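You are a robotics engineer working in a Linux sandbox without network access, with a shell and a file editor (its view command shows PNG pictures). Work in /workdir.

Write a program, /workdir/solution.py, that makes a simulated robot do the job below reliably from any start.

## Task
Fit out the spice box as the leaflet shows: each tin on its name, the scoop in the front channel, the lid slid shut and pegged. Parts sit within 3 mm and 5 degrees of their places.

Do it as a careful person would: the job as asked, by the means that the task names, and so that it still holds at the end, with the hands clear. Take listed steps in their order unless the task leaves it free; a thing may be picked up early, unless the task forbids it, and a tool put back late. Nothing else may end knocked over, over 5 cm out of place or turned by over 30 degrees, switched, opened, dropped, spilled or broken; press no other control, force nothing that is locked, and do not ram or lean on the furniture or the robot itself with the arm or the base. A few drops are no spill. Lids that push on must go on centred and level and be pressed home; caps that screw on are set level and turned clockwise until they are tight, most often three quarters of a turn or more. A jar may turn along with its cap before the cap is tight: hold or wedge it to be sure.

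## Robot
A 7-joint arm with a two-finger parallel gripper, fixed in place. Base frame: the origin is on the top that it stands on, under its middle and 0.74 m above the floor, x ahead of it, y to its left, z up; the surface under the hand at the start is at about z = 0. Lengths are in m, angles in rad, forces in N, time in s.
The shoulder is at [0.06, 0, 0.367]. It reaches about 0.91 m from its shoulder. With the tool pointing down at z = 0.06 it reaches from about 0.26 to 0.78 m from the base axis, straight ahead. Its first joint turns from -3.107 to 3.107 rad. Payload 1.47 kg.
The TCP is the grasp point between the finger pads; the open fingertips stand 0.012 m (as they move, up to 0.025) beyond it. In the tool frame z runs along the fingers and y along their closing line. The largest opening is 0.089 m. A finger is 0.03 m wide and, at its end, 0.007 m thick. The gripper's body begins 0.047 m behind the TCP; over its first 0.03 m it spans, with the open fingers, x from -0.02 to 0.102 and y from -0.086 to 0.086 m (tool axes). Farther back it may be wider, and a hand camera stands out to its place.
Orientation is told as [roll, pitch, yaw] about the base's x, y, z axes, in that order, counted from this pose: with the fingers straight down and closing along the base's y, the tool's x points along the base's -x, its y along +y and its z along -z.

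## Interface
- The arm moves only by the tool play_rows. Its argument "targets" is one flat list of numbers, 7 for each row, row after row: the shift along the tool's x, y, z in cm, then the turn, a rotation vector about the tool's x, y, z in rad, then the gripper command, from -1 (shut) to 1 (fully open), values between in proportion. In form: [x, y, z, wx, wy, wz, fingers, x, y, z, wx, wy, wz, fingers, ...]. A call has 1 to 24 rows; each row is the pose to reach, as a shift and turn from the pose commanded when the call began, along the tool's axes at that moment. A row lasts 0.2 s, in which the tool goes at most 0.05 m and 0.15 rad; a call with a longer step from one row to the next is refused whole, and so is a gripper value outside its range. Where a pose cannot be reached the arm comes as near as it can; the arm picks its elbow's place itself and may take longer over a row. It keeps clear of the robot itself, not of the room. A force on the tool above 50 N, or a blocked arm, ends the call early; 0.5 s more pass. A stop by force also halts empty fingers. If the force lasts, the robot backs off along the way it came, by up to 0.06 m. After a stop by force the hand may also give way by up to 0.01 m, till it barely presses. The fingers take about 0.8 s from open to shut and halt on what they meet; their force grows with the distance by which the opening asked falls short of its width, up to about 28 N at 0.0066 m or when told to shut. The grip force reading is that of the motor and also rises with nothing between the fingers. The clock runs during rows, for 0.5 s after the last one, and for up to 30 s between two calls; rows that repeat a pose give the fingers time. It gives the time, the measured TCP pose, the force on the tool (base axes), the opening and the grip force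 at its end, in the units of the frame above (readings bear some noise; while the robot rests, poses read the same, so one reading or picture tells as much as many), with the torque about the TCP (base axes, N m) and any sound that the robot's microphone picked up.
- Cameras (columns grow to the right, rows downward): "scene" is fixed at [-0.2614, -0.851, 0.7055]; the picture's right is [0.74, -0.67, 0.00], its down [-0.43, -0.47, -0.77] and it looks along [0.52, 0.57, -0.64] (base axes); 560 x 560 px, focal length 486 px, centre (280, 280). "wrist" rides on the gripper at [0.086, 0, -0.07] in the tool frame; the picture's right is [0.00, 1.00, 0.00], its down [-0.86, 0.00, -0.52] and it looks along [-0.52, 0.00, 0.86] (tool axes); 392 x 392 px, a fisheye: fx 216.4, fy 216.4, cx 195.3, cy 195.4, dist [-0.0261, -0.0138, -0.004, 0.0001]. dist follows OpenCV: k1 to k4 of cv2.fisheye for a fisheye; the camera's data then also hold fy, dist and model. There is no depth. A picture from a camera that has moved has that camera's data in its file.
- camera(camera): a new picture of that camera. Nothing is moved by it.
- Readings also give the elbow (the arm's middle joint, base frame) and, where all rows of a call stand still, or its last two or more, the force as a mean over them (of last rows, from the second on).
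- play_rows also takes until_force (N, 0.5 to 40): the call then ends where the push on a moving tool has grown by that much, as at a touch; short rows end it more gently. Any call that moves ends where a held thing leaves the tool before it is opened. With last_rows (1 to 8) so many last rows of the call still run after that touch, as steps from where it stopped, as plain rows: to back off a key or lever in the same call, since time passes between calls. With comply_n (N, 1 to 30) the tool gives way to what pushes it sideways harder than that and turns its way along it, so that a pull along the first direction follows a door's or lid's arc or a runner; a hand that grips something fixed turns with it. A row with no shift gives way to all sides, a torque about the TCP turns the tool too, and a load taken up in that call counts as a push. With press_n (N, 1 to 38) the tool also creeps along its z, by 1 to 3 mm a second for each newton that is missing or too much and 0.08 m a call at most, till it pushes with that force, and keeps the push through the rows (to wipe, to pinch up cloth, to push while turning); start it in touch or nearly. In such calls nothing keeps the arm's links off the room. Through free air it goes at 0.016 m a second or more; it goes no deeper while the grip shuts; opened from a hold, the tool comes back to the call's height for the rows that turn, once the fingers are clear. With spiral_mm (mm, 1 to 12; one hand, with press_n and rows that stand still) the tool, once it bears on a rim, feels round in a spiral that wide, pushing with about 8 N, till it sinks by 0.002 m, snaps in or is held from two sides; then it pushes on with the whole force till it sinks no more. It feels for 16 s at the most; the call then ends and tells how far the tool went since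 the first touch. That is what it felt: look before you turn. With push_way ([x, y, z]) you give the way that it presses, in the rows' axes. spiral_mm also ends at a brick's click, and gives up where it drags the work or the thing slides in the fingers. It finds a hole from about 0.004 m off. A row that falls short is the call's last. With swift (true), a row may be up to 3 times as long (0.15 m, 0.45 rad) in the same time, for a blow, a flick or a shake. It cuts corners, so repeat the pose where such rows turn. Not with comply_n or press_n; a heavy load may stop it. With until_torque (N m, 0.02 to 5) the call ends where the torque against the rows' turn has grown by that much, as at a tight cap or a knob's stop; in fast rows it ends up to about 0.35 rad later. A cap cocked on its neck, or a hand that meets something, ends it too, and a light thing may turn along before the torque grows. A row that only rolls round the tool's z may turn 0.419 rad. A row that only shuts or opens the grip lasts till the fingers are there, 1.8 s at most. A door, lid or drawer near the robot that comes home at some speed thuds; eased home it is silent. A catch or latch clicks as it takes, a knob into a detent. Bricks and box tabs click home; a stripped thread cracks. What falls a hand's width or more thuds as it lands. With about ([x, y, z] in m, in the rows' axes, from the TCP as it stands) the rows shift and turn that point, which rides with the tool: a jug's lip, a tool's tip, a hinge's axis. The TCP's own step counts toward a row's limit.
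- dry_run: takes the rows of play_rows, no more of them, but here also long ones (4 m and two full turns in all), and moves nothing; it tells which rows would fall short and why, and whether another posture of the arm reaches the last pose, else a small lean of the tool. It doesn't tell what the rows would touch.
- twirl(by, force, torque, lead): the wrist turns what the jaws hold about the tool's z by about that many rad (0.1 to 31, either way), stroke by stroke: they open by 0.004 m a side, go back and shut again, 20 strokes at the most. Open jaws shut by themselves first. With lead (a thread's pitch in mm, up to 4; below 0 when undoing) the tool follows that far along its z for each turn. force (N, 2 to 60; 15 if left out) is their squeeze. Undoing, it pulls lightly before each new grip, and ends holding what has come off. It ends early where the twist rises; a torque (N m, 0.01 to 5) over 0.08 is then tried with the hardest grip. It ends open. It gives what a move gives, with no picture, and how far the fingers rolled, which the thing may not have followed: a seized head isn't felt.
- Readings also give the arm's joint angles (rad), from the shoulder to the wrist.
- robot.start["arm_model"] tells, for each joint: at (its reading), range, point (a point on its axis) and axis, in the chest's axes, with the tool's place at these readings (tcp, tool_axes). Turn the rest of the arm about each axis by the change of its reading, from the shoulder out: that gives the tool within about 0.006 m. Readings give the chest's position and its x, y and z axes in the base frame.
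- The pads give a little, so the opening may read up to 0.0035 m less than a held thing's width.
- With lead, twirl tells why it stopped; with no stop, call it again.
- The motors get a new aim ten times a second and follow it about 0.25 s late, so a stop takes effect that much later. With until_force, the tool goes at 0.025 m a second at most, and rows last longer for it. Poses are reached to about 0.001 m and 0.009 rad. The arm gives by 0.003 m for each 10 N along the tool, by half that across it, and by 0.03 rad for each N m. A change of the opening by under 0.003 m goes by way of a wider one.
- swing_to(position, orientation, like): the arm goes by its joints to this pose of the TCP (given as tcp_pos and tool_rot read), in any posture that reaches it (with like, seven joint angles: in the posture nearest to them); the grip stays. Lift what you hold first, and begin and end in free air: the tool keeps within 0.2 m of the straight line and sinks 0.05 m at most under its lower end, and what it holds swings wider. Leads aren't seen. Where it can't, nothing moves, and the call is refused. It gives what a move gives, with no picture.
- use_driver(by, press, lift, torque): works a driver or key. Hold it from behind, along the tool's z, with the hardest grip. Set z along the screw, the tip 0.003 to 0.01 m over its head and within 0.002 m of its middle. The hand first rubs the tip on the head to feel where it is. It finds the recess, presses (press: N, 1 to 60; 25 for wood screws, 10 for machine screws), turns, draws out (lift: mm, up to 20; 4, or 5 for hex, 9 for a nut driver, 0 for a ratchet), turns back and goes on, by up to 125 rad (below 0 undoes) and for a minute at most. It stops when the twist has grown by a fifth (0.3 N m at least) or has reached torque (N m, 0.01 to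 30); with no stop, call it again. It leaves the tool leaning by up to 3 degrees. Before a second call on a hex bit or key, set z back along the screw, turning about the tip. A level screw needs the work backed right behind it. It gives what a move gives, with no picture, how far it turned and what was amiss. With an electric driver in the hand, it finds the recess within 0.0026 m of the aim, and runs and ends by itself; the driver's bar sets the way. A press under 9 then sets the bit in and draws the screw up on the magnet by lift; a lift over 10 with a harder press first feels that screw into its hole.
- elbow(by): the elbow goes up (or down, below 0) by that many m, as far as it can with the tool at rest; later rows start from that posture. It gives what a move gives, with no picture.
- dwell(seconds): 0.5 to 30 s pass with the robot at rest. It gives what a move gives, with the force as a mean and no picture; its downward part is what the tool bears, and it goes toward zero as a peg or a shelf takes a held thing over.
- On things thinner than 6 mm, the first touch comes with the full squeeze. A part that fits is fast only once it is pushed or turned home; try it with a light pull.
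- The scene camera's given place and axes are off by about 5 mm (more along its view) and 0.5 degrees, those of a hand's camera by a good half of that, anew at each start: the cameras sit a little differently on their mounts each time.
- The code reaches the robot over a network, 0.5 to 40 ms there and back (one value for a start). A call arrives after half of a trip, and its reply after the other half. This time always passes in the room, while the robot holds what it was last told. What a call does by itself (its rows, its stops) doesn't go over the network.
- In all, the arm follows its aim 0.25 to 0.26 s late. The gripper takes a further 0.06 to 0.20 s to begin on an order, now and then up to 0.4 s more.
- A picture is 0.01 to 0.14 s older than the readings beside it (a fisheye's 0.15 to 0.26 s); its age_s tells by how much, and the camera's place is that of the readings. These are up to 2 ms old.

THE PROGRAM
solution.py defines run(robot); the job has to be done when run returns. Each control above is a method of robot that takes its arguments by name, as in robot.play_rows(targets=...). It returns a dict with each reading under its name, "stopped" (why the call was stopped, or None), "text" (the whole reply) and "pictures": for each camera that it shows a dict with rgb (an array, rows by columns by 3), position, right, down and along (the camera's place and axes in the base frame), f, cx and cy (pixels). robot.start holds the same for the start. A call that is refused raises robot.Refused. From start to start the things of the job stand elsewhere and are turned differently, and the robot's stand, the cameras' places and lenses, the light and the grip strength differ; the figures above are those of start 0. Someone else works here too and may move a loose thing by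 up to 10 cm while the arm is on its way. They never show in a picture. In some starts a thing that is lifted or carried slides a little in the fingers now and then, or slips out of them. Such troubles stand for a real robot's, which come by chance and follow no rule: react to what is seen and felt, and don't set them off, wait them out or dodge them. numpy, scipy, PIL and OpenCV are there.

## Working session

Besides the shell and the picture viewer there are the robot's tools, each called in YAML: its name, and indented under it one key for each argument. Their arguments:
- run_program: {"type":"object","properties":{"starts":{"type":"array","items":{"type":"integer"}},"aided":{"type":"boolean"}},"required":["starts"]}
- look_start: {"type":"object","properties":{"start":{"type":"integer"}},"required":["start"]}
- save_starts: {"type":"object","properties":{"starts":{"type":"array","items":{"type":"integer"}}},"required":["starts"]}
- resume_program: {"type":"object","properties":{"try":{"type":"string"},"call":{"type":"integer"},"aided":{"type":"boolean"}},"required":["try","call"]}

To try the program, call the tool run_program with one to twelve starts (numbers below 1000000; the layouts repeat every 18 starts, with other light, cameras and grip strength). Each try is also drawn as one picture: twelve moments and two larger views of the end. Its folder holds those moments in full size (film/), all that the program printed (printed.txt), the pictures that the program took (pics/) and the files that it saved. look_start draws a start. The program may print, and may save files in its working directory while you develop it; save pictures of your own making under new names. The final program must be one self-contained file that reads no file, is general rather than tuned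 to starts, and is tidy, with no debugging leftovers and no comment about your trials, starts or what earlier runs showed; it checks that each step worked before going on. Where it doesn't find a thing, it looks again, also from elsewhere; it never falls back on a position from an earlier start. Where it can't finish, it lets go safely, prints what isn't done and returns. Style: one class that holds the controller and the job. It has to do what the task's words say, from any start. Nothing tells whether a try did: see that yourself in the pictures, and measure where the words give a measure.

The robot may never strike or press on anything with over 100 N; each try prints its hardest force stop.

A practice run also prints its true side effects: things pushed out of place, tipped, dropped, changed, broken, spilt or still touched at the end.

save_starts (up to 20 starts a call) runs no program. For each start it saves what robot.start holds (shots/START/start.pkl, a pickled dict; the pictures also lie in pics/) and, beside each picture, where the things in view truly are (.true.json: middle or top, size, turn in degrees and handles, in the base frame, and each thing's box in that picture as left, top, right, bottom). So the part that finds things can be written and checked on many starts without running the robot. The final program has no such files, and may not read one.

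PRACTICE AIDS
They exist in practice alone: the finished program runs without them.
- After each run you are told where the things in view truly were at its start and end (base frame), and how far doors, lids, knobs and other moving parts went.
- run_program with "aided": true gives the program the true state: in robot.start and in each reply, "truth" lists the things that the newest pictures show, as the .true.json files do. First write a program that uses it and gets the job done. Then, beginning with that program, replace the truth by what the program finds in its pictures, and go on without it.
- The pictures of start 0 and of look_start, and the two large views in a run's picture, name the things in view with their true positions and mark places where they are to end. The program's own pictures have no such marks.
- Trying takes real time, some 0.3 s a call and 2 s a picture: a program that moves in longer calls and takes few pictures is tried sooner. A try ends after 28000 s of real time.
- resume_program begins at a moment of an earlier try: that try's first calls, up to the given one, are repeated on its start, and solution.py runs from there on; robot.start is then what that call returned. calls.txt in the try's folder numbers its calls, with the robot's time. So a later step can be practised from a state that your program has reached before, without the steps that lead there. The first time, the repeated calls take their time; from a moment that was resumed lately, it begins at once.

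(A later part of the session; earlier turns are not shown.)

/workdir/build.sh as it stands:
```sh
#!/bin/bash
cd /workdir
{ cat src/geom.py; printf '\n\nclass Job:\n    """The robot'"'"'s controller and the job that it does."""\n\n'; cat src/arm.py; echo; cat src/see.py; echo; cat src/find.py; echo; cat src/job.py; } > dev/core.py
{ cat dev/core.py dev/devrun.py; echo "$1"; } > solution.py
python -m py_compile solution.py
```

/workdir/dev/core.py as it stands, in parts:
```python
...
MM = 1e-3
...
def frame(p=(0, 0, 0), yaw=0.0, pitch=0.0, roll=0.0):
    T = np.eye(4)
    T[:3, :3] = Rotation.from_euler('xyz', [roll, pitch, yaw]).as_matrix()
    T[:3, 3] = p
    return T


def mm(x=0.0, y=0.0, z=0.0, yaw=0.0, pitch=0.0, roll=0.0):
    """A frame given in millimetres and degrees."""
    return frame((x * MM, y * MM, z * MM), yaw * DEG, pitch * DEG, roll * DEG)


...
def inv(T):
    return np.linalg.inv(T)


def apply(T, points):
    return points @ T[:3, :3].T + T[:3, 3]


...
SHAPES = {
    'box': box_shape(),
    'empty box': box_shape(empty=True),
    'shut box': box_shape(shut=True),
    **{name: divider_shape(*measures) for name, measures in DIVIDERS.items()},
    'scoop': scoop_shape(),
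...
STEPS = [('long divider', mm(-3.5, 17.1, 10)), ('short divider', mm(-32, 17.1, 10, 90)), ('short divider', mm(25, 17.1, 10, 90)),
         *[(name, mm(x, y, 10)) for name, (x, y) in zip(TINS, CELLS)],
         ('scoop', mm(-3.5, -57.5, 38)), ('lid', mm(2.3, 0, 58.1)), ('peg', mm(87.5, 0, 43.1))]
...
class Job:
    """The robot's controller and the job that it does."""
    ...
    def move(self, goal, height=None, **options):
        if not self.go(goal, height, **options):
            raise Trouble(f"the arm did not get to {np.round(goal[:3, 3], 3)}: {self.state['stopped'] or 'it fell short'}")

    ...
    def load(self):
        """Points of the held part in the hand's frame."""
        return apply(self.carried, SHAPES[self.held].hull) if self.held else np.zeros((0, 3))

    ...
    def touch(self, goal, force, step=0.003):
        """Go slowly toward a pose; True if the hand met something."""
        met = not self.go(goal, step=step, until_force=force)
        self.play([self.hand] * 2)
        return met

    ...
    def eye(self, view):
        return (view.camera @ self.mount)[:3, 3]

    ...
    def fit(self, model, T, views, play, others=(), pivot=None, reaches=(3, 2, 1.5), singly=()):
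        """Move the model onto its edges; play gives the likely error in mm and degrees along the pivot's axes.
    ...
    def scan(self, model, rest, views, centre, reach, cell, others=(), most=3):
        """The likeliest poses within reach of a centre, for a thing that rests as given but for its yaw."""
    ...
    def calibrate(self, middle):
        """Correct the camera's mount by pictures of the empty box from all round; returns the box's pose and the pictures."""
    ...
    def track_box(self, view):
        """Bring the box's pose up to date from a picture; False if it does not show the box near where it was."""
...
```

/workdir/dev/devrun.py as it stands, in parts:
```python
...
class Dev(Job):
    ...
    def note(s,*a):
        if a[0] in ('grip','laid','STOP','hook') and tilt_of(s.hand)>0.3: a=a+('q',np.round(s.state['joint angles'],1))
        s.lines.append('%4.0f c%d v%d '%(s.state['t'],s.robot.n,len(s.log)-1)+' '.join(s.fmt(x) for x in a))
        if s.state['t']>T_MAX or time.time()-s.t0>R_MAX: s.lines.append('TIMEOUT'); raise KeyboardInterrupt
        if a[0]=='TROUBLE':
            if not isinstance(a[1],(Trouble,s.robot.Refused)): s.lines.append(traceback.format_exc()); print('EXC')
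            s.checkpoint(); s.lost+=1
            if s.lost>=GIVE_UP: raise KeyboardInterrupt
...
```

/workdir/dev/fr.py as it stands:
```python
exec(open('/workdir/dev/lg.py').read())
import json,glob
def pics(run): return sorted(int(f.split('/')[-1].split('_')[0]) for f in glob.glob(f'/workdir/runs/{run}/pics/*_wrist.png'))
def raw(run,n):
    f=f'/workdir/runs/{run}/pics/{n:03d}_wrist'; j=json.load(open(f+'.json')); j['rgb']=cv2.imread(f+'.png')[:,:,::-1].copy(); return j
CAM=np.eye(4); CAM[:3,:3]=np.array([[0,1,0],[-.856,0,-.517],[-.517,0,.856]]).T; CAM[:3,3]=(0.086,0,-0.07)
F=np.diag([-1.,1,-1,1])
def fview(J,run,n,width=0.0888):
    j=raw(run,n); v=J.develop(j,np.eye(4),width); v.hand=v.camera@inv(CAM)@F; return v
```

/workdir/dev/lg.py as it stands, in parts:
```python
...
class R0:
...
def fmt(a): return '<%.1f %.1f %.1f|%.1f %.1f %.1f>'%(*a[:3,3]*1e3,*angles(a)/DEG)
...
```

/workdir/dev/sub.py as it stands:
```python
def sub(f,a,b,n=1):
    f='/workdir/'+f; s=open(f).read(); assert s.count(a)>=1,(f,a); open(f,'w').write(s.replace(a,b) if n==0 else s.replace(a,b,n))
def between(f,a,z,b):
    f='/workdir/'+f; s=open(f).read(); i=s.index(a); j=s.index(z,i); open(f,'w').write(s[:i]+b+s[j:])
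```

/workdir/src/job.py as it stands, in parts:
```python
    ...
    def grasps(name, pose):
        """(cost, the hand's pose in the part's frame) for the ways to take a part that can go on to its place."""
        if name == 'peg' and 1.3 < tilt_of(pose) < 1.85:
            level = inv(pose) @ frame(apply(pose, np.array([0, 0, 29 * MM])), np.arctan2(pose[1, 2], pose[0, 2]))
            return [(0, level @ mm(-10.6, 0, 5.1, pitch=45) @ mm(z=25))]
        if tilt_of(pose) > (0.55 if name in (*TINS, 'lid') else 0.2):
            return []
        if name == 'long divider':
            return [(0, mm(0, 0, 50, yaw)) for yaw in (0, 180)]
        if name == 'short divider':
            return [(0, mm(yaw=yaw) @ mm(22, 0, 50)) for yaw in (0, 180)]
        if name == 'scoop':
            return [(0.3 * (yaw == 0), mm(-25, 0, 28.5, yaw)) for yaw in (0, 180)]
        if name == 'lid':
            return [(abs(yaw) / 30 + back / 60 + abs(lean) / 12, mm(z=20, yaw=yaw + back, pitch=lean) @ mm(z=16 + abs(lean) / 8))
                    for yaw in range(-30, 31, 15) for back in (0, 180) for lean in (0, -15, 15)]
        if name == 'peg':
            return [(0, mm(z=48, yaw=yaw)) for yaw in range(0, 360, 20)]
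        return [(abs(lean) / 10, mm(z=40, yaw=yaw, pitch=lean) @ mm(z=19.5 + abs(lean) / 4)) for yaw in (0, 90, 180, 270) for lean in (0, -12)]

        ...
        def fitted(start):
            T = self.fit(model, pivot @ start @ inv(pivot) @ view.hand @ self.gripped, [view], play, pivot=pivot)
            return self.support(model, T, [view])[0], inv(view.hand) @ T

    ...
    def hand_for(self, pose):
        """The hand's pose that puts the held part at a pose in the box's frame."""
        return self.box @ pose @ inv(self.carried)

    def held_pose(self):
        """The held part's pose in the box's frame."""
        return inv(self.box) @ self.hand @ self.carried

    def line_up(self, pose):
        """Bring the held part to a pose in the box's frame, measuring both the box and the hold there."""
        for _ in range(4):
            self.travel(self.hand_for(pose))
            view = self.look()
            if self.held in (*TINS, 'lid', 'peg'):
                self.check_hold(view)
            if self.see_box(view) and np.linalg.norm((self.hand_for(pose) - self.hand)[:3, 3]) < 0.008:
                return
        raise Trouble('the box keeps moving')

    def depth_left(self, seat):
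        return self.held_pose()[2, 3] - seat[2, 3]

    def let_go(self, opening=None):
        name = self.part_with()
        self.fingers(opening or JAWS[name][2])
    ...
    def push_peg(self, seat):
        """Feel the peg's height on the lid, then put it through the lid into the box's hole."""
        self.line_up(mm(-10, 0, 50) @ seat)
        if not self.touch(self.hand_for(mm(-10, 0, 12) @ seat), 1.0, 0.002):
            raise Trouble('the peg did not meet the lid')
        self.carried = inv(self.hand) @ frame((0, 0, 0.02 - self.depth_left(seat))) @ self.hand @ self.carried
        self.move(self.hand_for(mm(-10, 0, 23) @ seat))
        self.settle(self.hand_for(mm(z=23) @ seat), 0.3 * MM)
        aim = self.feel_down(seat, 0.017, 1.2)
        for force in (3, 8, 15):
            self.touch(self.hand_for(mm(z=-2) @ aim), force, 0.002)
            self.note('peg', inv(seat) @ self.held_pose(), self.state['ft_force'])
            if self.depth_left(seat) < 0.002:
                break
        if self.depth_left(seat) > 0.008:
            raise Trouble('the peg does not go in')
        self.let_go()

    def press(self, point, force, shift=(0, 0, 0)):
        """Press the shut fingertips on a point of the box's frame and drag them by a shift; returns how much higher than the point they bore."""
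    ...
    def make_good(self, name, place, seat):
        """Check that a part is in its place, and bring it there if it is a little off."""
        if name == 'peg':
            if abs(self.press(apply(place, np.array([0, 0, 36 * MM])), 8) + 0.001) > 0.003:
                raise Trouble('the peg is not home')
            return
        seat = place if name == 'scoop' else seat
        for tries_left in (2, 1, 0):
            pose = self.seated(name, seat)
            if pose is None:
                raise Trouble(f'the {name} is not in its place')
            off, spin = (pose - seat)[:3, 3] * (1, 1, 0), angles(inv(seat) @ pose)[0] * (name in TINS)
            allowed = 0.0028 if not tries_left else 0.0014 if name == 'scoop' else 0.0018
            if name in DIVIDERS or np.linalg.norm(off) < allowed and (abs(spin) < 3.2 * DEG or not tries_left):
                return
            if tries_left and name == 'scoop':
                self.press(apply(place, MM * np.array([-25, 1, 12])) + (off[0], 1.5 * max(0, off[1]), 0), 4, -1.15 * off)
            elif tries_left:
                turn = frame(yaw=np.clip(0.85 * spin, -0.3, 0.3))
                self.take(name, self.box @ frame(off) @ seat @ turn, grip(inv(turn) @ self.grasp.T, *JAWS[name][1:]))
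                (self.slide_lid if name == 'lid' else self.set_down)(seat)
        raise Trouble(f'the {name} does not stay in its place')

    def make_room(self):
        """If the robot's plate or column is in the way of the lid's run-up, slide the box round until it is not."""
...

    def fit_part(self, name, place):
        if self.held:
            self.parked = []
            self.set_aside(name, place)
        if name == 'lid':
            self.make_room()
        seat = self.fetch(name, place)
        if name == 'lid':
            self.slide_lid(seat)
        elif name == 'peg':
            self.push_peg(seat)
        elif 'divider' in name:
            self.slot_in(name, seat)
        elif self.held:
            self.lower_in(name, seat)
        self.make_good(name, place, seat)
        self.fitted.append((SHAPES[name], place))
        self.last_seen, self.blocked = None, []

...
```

View /workdir/v/a.png

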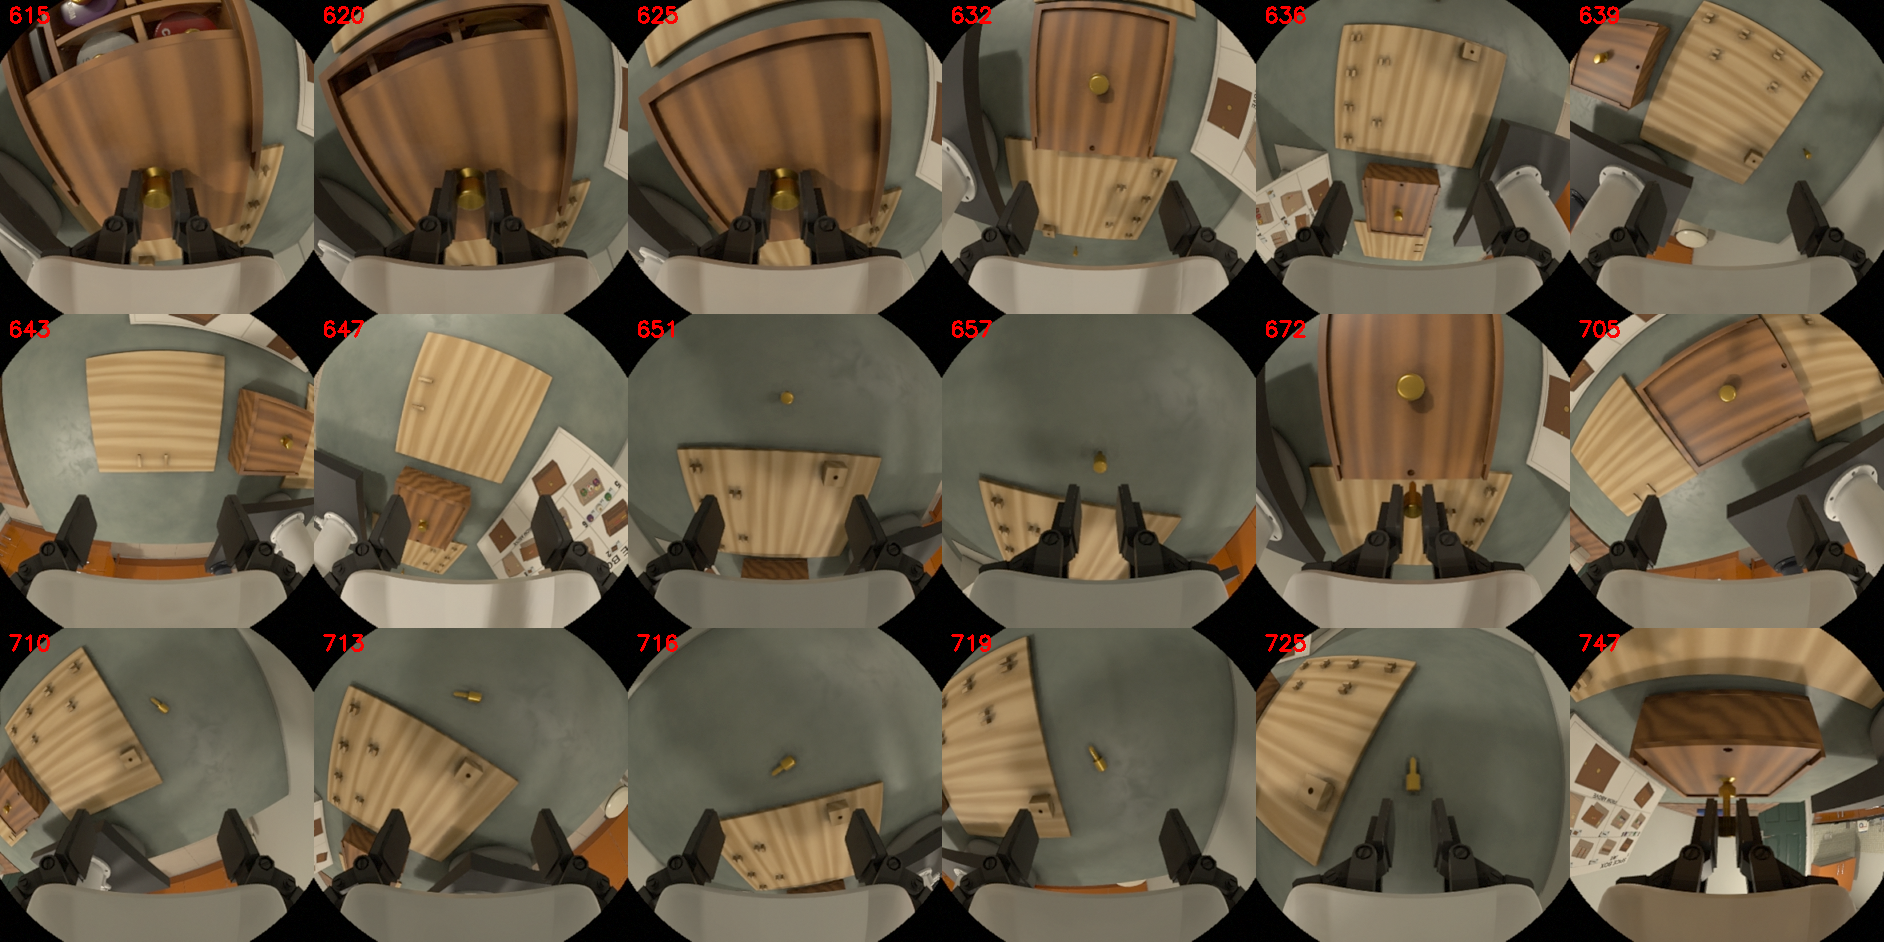

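View /workdir/runs/070_start145/film.png

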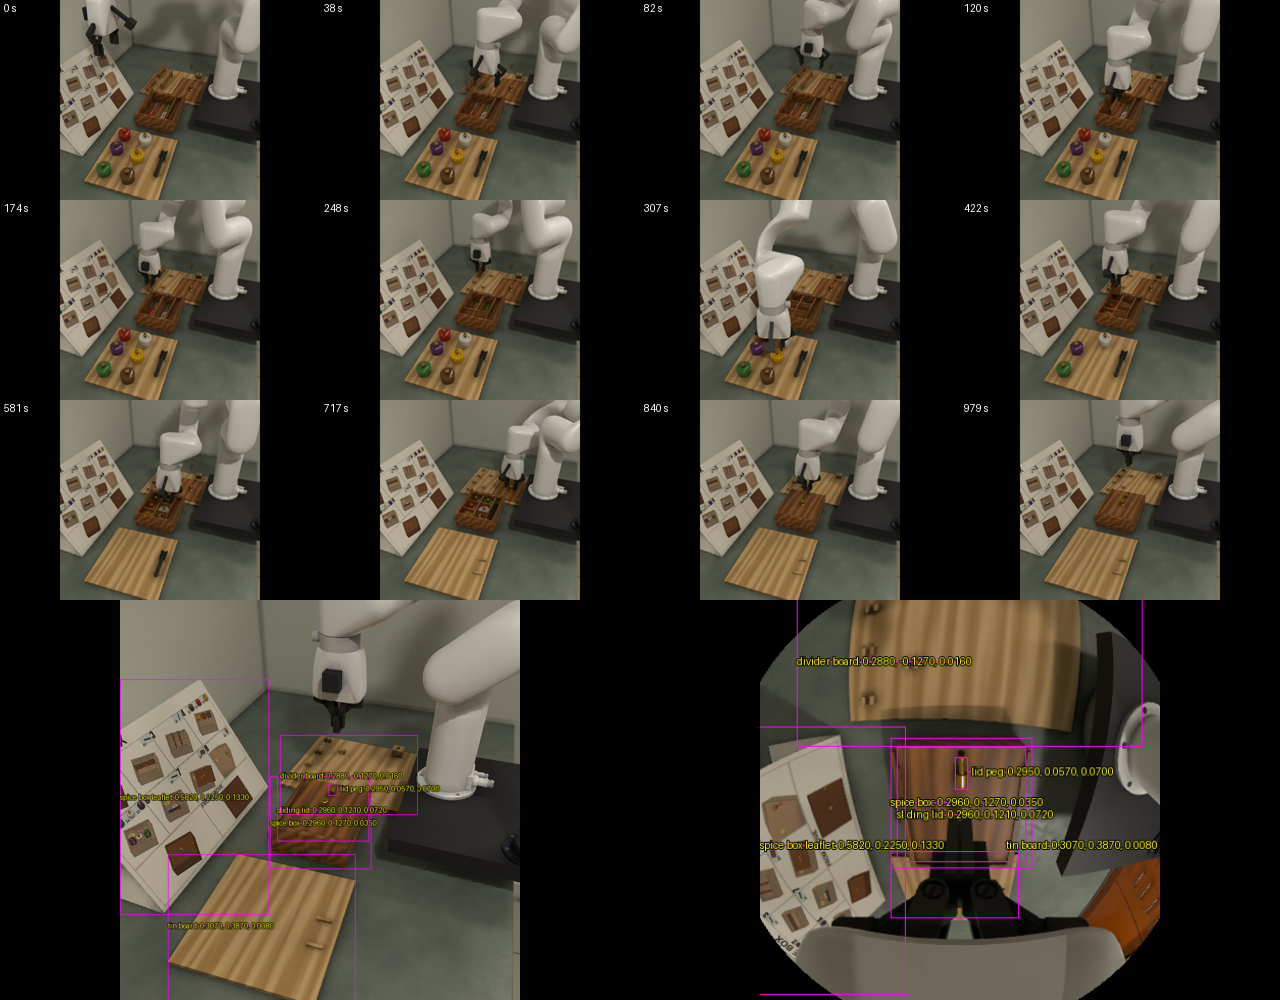

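```bash
cd /workdir; for f in runs/0[56]*/notes.txt; do if grep -q " peg <" $f; then echo "$(dirname $f | cut -c6-): $(grep -E "v[0-9]+ (peg <|down peg)" $f | tail -4 | sed -E 's/.* v[0-9]+ //; s/\|[^>]*>//' | tr '\n' ';') $(grep " press " $f | tail -1 | sed -E 's/.* v[0-9]+ //; s/\[0[^]]*\]//')"; fi; done | cut -c1-230 | tail -32
cat > dev/t145.py <<'E'
exec(open('/workdir/dev/fr.py').read())
run='070_start145'; J=Job(R0()); J.note=lambda *a:None; P=pics(run)
views=[fview(J,run,n) for n in P[1:10]]
g=J.scan(SHAPES['empty box'],np.eye(4),views[:4],(0.3,0.13),0.1,0.004,[],most=1)[0][1]; mid=g[:3,3]+(0,0,.04)
it=iter(views[4:9]); J.look_at=lambda *a,**k: next(it)
J.box,_=J.calibrate(mid); print(fmt(J.box)); J.fitted=[(SHAPES[n],p) for n,p in STEPS[:-1]]
ims=[]
for n in (632,672,705):
    v=fview(J,run,n); J.track_box(v); T=J.fit(SHAPES['lid'],J.box@STEPS[-2][1],[v],(2,2,.5,0,0,2),[(SHAPES['box'],J.box)],reaches=(4,3,2,1.5))
    print(n,fmt(J.box),fmt(inv(J.box@STEPS[-2][1])@T))
E
timeout 60 python dev/t145.py
```

```text
056_start59:  
060_start103: down peg <0.3 -0.2 9.7;peg <0.1 0.2 4.5 [0.4, 3.0, -1.5];peg <-0.1 0.1 0.2 [0.7, 4.3, 1.1]; press -0.9  [-0.4, -3.3, 6.7]
060_start107: down peg <0.4 -0.6 8.0;peg <0.6 -0.8 -0.0 [-0.3, -0.4, 0.8]; press -1.0  [0.0, 0.5, 0.4]
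060_start108: down peg <-1.4 -1.1 20.0;down peg <-0.5 1.5 13.6;peg <-0.3 1.9 8.1 [-2.9, -0.3, 0.1];peg <-0.7 2.2 -0.0 [-4.1, -0.4, 0.2]; press -0.8  [0.6, 0.7, -0.2]
064_start110: down peg <0.7 0.2 3.9;peg <0.8 -0.1 0.1 [-1.1, -0.1, -0.7]; press -0.9  [0.2, -0.8, 1.3]
064_start114: down peg <0.3 -0.3 12.2;peg <0.2 -0.5 0.2 [0.2, 0.2, -1.0]; press -0.9  [-1.2, -0.6, 3.0]
064_start115: down peg <0.1 0.4 16.5;peg <0.5 0.5 6.7 [0.7, 3.4, -0.6];peg <0.3 0.5 6.6 [0.6, 3.8, -0.9];peg <-0.0 0.0 6.1 [-0.3, 0.0, 1.7]; press -0.7  [0.4, 0.0, 0.9]
064_start117: down peg <0.0 -0.3 -0.1;peg <-0.1 -0.4 -0.1 [-0.6, 0.0, 0.5]; press -0.7  [1.1, -0.1, 0.1]
064_start121: down peg <-0.6 -1.2 18.6;down peg <0.6 -0.4 13.2;peg <0.7 -0.8 4.5 [3.3, 3.1, -0.4];peg <0.4 -0.9 0.1 [3.0, 3.2, -1.0]; press -0.8  [0.2, -0.1, 0.6]
064_start126: down peg <-0.3 0.4 13.8;peg <-0.0 0.7 9.4 [-1.5, 0.9, 0.0];peg <-0.3 0.6 0.0 [-3.6, -0.1, 5.0]; press -0.8  [-0.5, 1.2, 4.0]
<295.7 126.5 0.0|-89.8 -0.0 0.0>
632 <295.6 125.7 0.0|-89.9 -0.0 0.0> <1.1 0.4 -0.1|-0.7 -0.0 0.0>
672 <295.6 125.7 0.0|-89.9 -0.0 0.0> <1.0 0.0 -0.1|-0.3 -0.0 0.0>
705 <295.6 125.9 0.0|-89.8 -0.0 0.0> <2.6 0.9 -0.2|-0.7 -0.0 0.0>
```

```bash
cd /workdir; python - <<'E'
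exec(open('/workdir/dev/sub.py').read())
sub('src/job.py',"""        for force in (3, 8, 15):
            self.touch(self.hand_for(mm(z=-2) @ aim), force, 0.002)
            self.note('peg', inv(seat) @ self.held_pose(), self.state['ft_force'])
            if self.depth_left(seat) < 0.002:
                break
""","""        for _ in range(4):
            self.touch(self.hand_for(mm(z=-2) @ aim), 3, 0.002)
            if self.depth_left(seat) < 0.012:
                break
            # A peg that stands on the box's wall draws the lid home by its hole.
            self.move(mm(z=1) @ self.hand)
            home = self.touch(self.box @ mm(-1.5) @ inv(self.box) @ self.hand, 2, 0.0005)
            aim = mm(0.5 * home) @ frame((self.held_pose() - seat)[:3, 3] * (1, 1, 0)) @ seat
            self.note('draw', home, inv(seat) @ self.held_pose(), self.state['ft_force'])
        for force in (8, 15):
            self.note('peg', inv(seat) @ self.held_pose(), self.state['ft_force'])
            if self.depth_left(seat) > 0.002:
                self.touch(self.hand_for(mm(z=-2) @ aim), force, 0.002)
""")
sub('src/job.py',"""            if abs(self.press(apply(place, np.array([0, 0, 36 * MM])), 8) + 0.001) > 0.003:
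""","""            # A peg that lies on the lid is only 2 mm lower than one that is home.
            if not -0.0019 < self.press(apply(place, np.array([0, 0, 36 * MM])), 8) < 0.002:
""")
sub('src/job.py',"""        if name == 'lid':
            self.make_room()
        seat =""","""        if name == 'lid':
            self.make_room()
        elif name == 'peg' and self.last_seen is not None:
            self.press(apply(self.fitted[-1][1], np.array([0, 0, 26.7 * MM])), 4, (-0.005, 0, 0))
        seat =""")
sub('src/job.py',"""    def fit_part(self, name, place):
""","""    def fit_part(self, name, place):
        \"\"\"One step of the job; before a fresh try at the peg, the lid is shoved home by its knob.\"\"\"
""")
E
cat >> dev/t145.py <<'E'
S=pickle.load(open('/workdir/runs/068_start127/points.pkl','rb'))[50]
S=dict(S,box=J.box,mount=J.mount,nfit=11,opening=0.0,last_seen=apply(J.box,np.array([.0875,0,0])))
pickle.dump({723:S},open('/workdir/runs/070_start145/points.pkl','wb'))
E
python dev/t145.py | tail -1
./build.sh "GIVE_UP=2; R_MAX=220
def run(robot):
    J=Dev(robot); J.restore('070_start145',723); place=STEPS[-1][1]
    def truth(w):
        J.look_at(J.box[:3,3],angles(J.hand)[0],0.2,5)
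        J.note(w,[(t['name'],t['centre'],t['tilt']) for t in J.log[-1]['truth'] if 'lid' in t['name'] or t['name']=='spice box'])
    try:
        try: J.make_good('peg',place,place)
        except Trouble as e: J.note('refused',e)
        knob=apply(J.fitted[-1][1],np.array([0,0,26.7*MM]))
        J.press(knob,4,(-0.005,0,0)); truth('home')
        J.press(knob,4,(0.003,0,0)); truth('out')
        seat=J.fetch('peg',place); J.push_peg(seat); J.make_good('peg',place,seat); truth('end')
    except KeyboardInterrupt: pass
    except Exception as e: J.lines.append(traceback.format_exc())
    open('notes.txt','w').write(chr(10).join(J.lines)); pickle.dump(J.log,open('log.pkl','wb'))
"
```

```text
705 <295.6 125.9 0.0|-89.8 -0.0 0.0> <2.6 0.9 -0.2|-0.7 -0.0 0.0>
```

resume_program:
  try: "070_start145"
  call: 723
  aided: true

```text
start 145: the program ran to its end; ended at 1063 s after 55 calls; force stops 1, the hardest at 50 N; side effects: none; picture: runs/071_start145/film.png
truly, at the start (base frame, m): spice box middle [0.296, 0.128, 0.035], turned -90.0 degrees; long divider middle [0.353, -0.13, 0.032], turned -93.0 degrees; short divider middle [0.417, -0.063, 0.032], turned -93.0 degrees; short divider middle [0.409, -0.203, 0.032], turned -93.0 degrees; turmeric tin middle [0.297, 0.386, 0.033], turned -72.0 degrees; chilli tin middle [0.385, 0.308, 0.033], turned -90.0 degrees; cumin tin middle [0.293, 0.468, 0.033], turned -81.0 degrees; kokum tin middle [0.381, 0.377, 0.033], turned -120.0 degrees; salt tin middle [0.3, 0.304, 0.033], turned -63.0 degrees; coriander tin middle [0.378, 0.471, 0.033], turned -108.0 degrees; spice scoop middle [0.212, 0.383, 0.022], turned -88.0 degrees; sliding lid middle [0.217, -0.099, 0.024], turned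 -93.0 degrees; lid peg middle [0.269, -0.336, 0.018], turned -102.0 degrees; spice box leaflet middle [0.582, 0.225, 0.133], turned -92.0 degrees; tin board middle [0.307, 0.387, 0.008], turned -88.0 degrees
truly, at the end (base frame, m): spice box middle [0.296, 0.127, 0.035], turned -90.0 degrees; sliding lid middle [0.296, 0.123, 0.072], turned -90.0 degrees; lid peg middle [0.297, 0.046, 0.07], turned -179.0 degrees; divider board middle [0.288, -0.127, 0.016], turned -93.0 degrees; spice box leaflet middle [0.582, 0.225, 0.133], turned -92.0 degrees; tin board middle [0.307, 0.387, 0.008], turned -88.0 degrees
```

```bash
cd /workdir; cat $(ls -d runs/071*)/notes.txt | cut -c1-260; echo; python final.py; cp solution.py final_d.py
```

```text
 992 c730 v-1 press -3.2 [0. 0. 0.] [0.4, -0.1, -0.4]
 993 c731 v-1 refused the peg is not home
1006 c741 v-1 press -0.5 [-5.  0.  0.] [-0.2, 0.4, 0.0]
1014 c747 v0 home [('spice box', [0.296, 0.127, 0.035], 0), ('sliding lid', [0.296, 0.123, 0.072], 0), ('lid peg', [0.295, 0.059, 0.07], 90)]
1020 c751 v0 press -0.5 [3. 0. 0.] [-0.4, 0.2, 0.3]
1026 c756 v1 out [('spice box', [0.296, 0.127, 0.035], 0), ('sliding lid', [0.296, 0.123, 0.072], 0), ('lid peg', [0.296, 0.058, 0.07], 90)]
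1028 c759 v2 guess peg 0.4 <294.9 41.8 70.0|0.0 90.0 -86.9>
1028 c759 v2 guess peg 0.17 <386.3 -27.6 16.9|0.0 90.0 -0.0>
1042 c768 v5 spot peg 0.58 <295.7 39.8 70.0|0.0 90.0 -90.7>
1042 c768 v5 inspect peg 0.6 <296.5 39.9 72.0|-88.0 87.4 180.0>
1042 c768 v5 regrasp 0.6 <-21.0 0.0 24.0|0.0 90.0 180.0> 0.014 0.026
1061 c777 v5 grip peg 0.0138 <0.1 0.1 0.3|-0.0 -0.2 0.4> False
Traceback (most recent call last):
  File "solution.py", line 2208, in run
    seat=J.fetch('peg',place); J.push_peg(seat); J.make_good('peg',place,seat); truth('end')
  File "solution.py", line 1751, in fetch
    self.lift()
    ~~~~~~~~~^^
  File "solution.py", line 1524, in lift
    if not self.touch(frame((0, 0, top - self.hand[2, 3])) @ self.hand, 8, 0.004):
           ~~~~~~~~~~^^^^^^^^^^^^^^^^^^^^^^^^^^^^^^^^^^^^^^^^^^^^^^^^^^^^^^^^^^^^
  File "solution.py", line 578, in touch
    met = not self.go(goal, step=step, until_force=force)
              ~~~~~~~^^^^^^^^^^^^^^^^^^^^^^^^^^^^^^^^^^^^
  File "solution.py", line 494, in go
    if not self.play(poses[:n], **options) or np.linalg.norm((self.hand - poses[n - 1])[:3, 3]) > 0.015:
           ~~~~~~~~~^^^^^^^^^^^^^^^^^^^^^^
  File "solution.py", line 2156, in play
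    try: return super().play(poses,**o)
                ~~~~~~~~~~~~^^^^^^^^^^^
  File "solution.py", line 442, in play
    raise Trouble(f'the {self.part_with()} slipped out of the fingers')
<run_path>.Trouble: the peg slipped out of the fingers

2078 lines; longest 176 ; over 140: 35
```

run_program:
  starts: [147,148]

```text
start 147: the program ran to its end; ended at 910 s after 678 calls; force stops 0; side effects: none; picture: runs/072_start147/film.png
truly, at the start (base frame, m): spice box middle [0.264, 0.293, 0.035], turned -93.0 degrees; long divider middle [0.364, 0.011, 0.032], turned -91.0 degrees; short divider middle [0.426, 0.08, 0.032], turned -91.0 degrees; short divider middle [0.423, -0.06, 0.032], turned -91.0 degrees; turmeric tin middle [0.26, 0.562, 0.033], turned -69.0 degrees; chilli tin middle [0.352, 0.488, 0.033], turned -87.0 degrees; cumin tin middle [0.253, 0.644, 0.033], turned -78.0 degrees; kokum tin middle [0.345, 0.569, 0.033], turned -96.0 degrees; salt tin middle [0.268, 0.48, 0.033], turned -60.0 degrees; coriander tin middle [0.338, 0.651, 0.033], turned -105.0 degrees; spice scoop middle [0.176, 0.554, 0.022], turned -85.0 degrees; sliding lid middle [0.228, 0.038, 0.024], turned -91.0 degrees; lid peg middle [0.217, -0.19, 0.018], turned 179.0 degrees; spice box leaflet middle [0.557, 0.378, 0.133], turned -89.0 degrees; divider board middle [0.299, 0.013, 0.016], turned -91.0 degrees; tin board middle [0.27, 0.563, 0.008], turned -85.0 degrees
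truly, at the end (base frame, m): spice box middle [0.264, 0.292, 0.035], turned -93.0 degrees; sliding lid middle [0.263, 0.288, 0.072], turned -93.0 degrees; lid peg middle [0.259, 0.204, 0.061], turned 46.0 degrees; divider board middle [0.299, 0.013, 0.016], turned -91.0 degrees; spice box leaflet middle [0.557, 0.378, 0.133], turned -89.0 degrees; tin board middle [0.27, 0.563, 0.008], turned -85.0 degrees
Mishap: the lid slipped out of the fingers.
The spice box is fitted out, shut and pegged.

start 148: the program ran to its end; ended at 1008 s after 755 calls; force stops 0; side effects: none; picture: runs/072_start148/film.png
truly, at the start (base frame, m): spice box middle [0.287, 0.159, 0.035], turned -85.0 degrees; long divider middle [0.404, -0.099, 0.032], turned -89.0 degrees; short divider middle [0.463, -0.028, 0.032], turned -89.0 degrees; short divider middle [0.465, -0.168, 0.032], turned -89.0 degrees; turmeric tin middle [0.338, 0.449, 0.033], turned 160.0 degrees; chilli tin middle [0.392, 0.349, 0.033], turned -103.0 degrees; cumin tin middle [0.353, 0.522, 0.033], turned -30.0 degrees; kokum tin middle [0.421, 0.42, 0.033], turned -179.0 degrees; salt tin middle [0.296, 0.369, 0.033], turned -156.0 degrees; coriander tin middle [0.424, 0.51, 0.033], turned -121.0 degrees; spice scoop middle [0.241, 0.462, 0.022], turned -101.0 degrees; sliding lid middle [0.267, -0.078, 0.024], turned -89.0 degrees; lid peg middle [0.252, -0.263, 0.018], turned 81.0 degrees; tin board middle [0.334, 0.444, 0.008], turned -101.0 degrees; spice box leaflet middle [0.6, 0.276, 0.133], turned -91.0 degrees
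truly, at the end (base frame, m): spice box middle [0.287, 0.159, 0.035], turned -85.0 degrees; sliding lid middle [0.287, 0.157, 0.072], turned -85.0 degrees; lid peg middle [0.294, 0.073, 0.061], turned -104.0 degrees; divider board middle [0.339, -0.1, 0.016], turned -89.0 degrees; spice box leaflet middle [0.6, 0.276, 0.133], turned -91.0 degrees; tin board middle [0.334, 0.444, 0.008], turned -101.0 degrees
The spice box is fitted out, shut and pegged.
```

```bash
cd /workdir; cmp solution.py final_d.py && grep -c "self.note\|checkpoint\|open(" solution.py; grep -n "def push_peg" -A26 solution.py
```

```text
0
1877:    def push_peg(self, seat):
1878-        """Feel the peg's height on the lid, then put it through the lid into the box's hole."""
1879-        self.line_up(mm(-10, 0, 50) @ seat)
1880-        if not self.touch(self.hand_for(mm(-10, 0, 12) @ seat), 1.0, 0.002):
1881-            raise Trouble('the peg did not meet the lid')
1882-        self.carried = inv(self.hand) @ frame((0, 0, 0.02 - self.depth_left(seat))) @ self.hand @ self.carried
1883-        self.move(self.hand_for(mm(-10, 0, 23) @ seat))
1884-        self.settle(self.hand_for(mm(z=23) @ seat), 0.3 * MM)
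1885-        aim = self.feel_down(seat, 0.017, 1.2)
1886-        for _ in range(4):
1887-            self.touch(self.hand_for(mm(z=-2) @ aim), 3, 0.002)
1888-            if self.depth_left(seat) < 0.012:
1889-                break
1890-            # A peg that stands on the box's wall draws the lid home by its hole.
1891-            self.move(mm(z=1) @ self.hand)
1892-            home = self.touch(self.box @ mm(-1.5) @ inv(self.box) @ self.hand, 2, 0.0005)
1893-            aim = mm(0.5 * home) @ frame((self.held_pose() - seat)[:3, 3] * (1, 1, 0)) @ seat
1894-        for force in (8, 15):
1895-            if self.depth_left(seat) > 0.002:
1896-                self.touch(self.hand_for(mm(z=-2) @ aim), force, 0.002)
1897-        if self.depth_left(seat) > 0.008:
1898-            raise Trouble('the peg does not go in')
1899-        self.let_go()
1900-
1901-    def press(self, point, force, shift=(0, 0, 0)):
1902-        """Press the shut fingertips on a point of the box's frame and drag them by a shift; returns how much higher than the point they bore."""
1903-        stands = [self.box @ frame(point, yaw) @ mm(z=finger_reach(0)) for yaw in (0, np.pi)]
```

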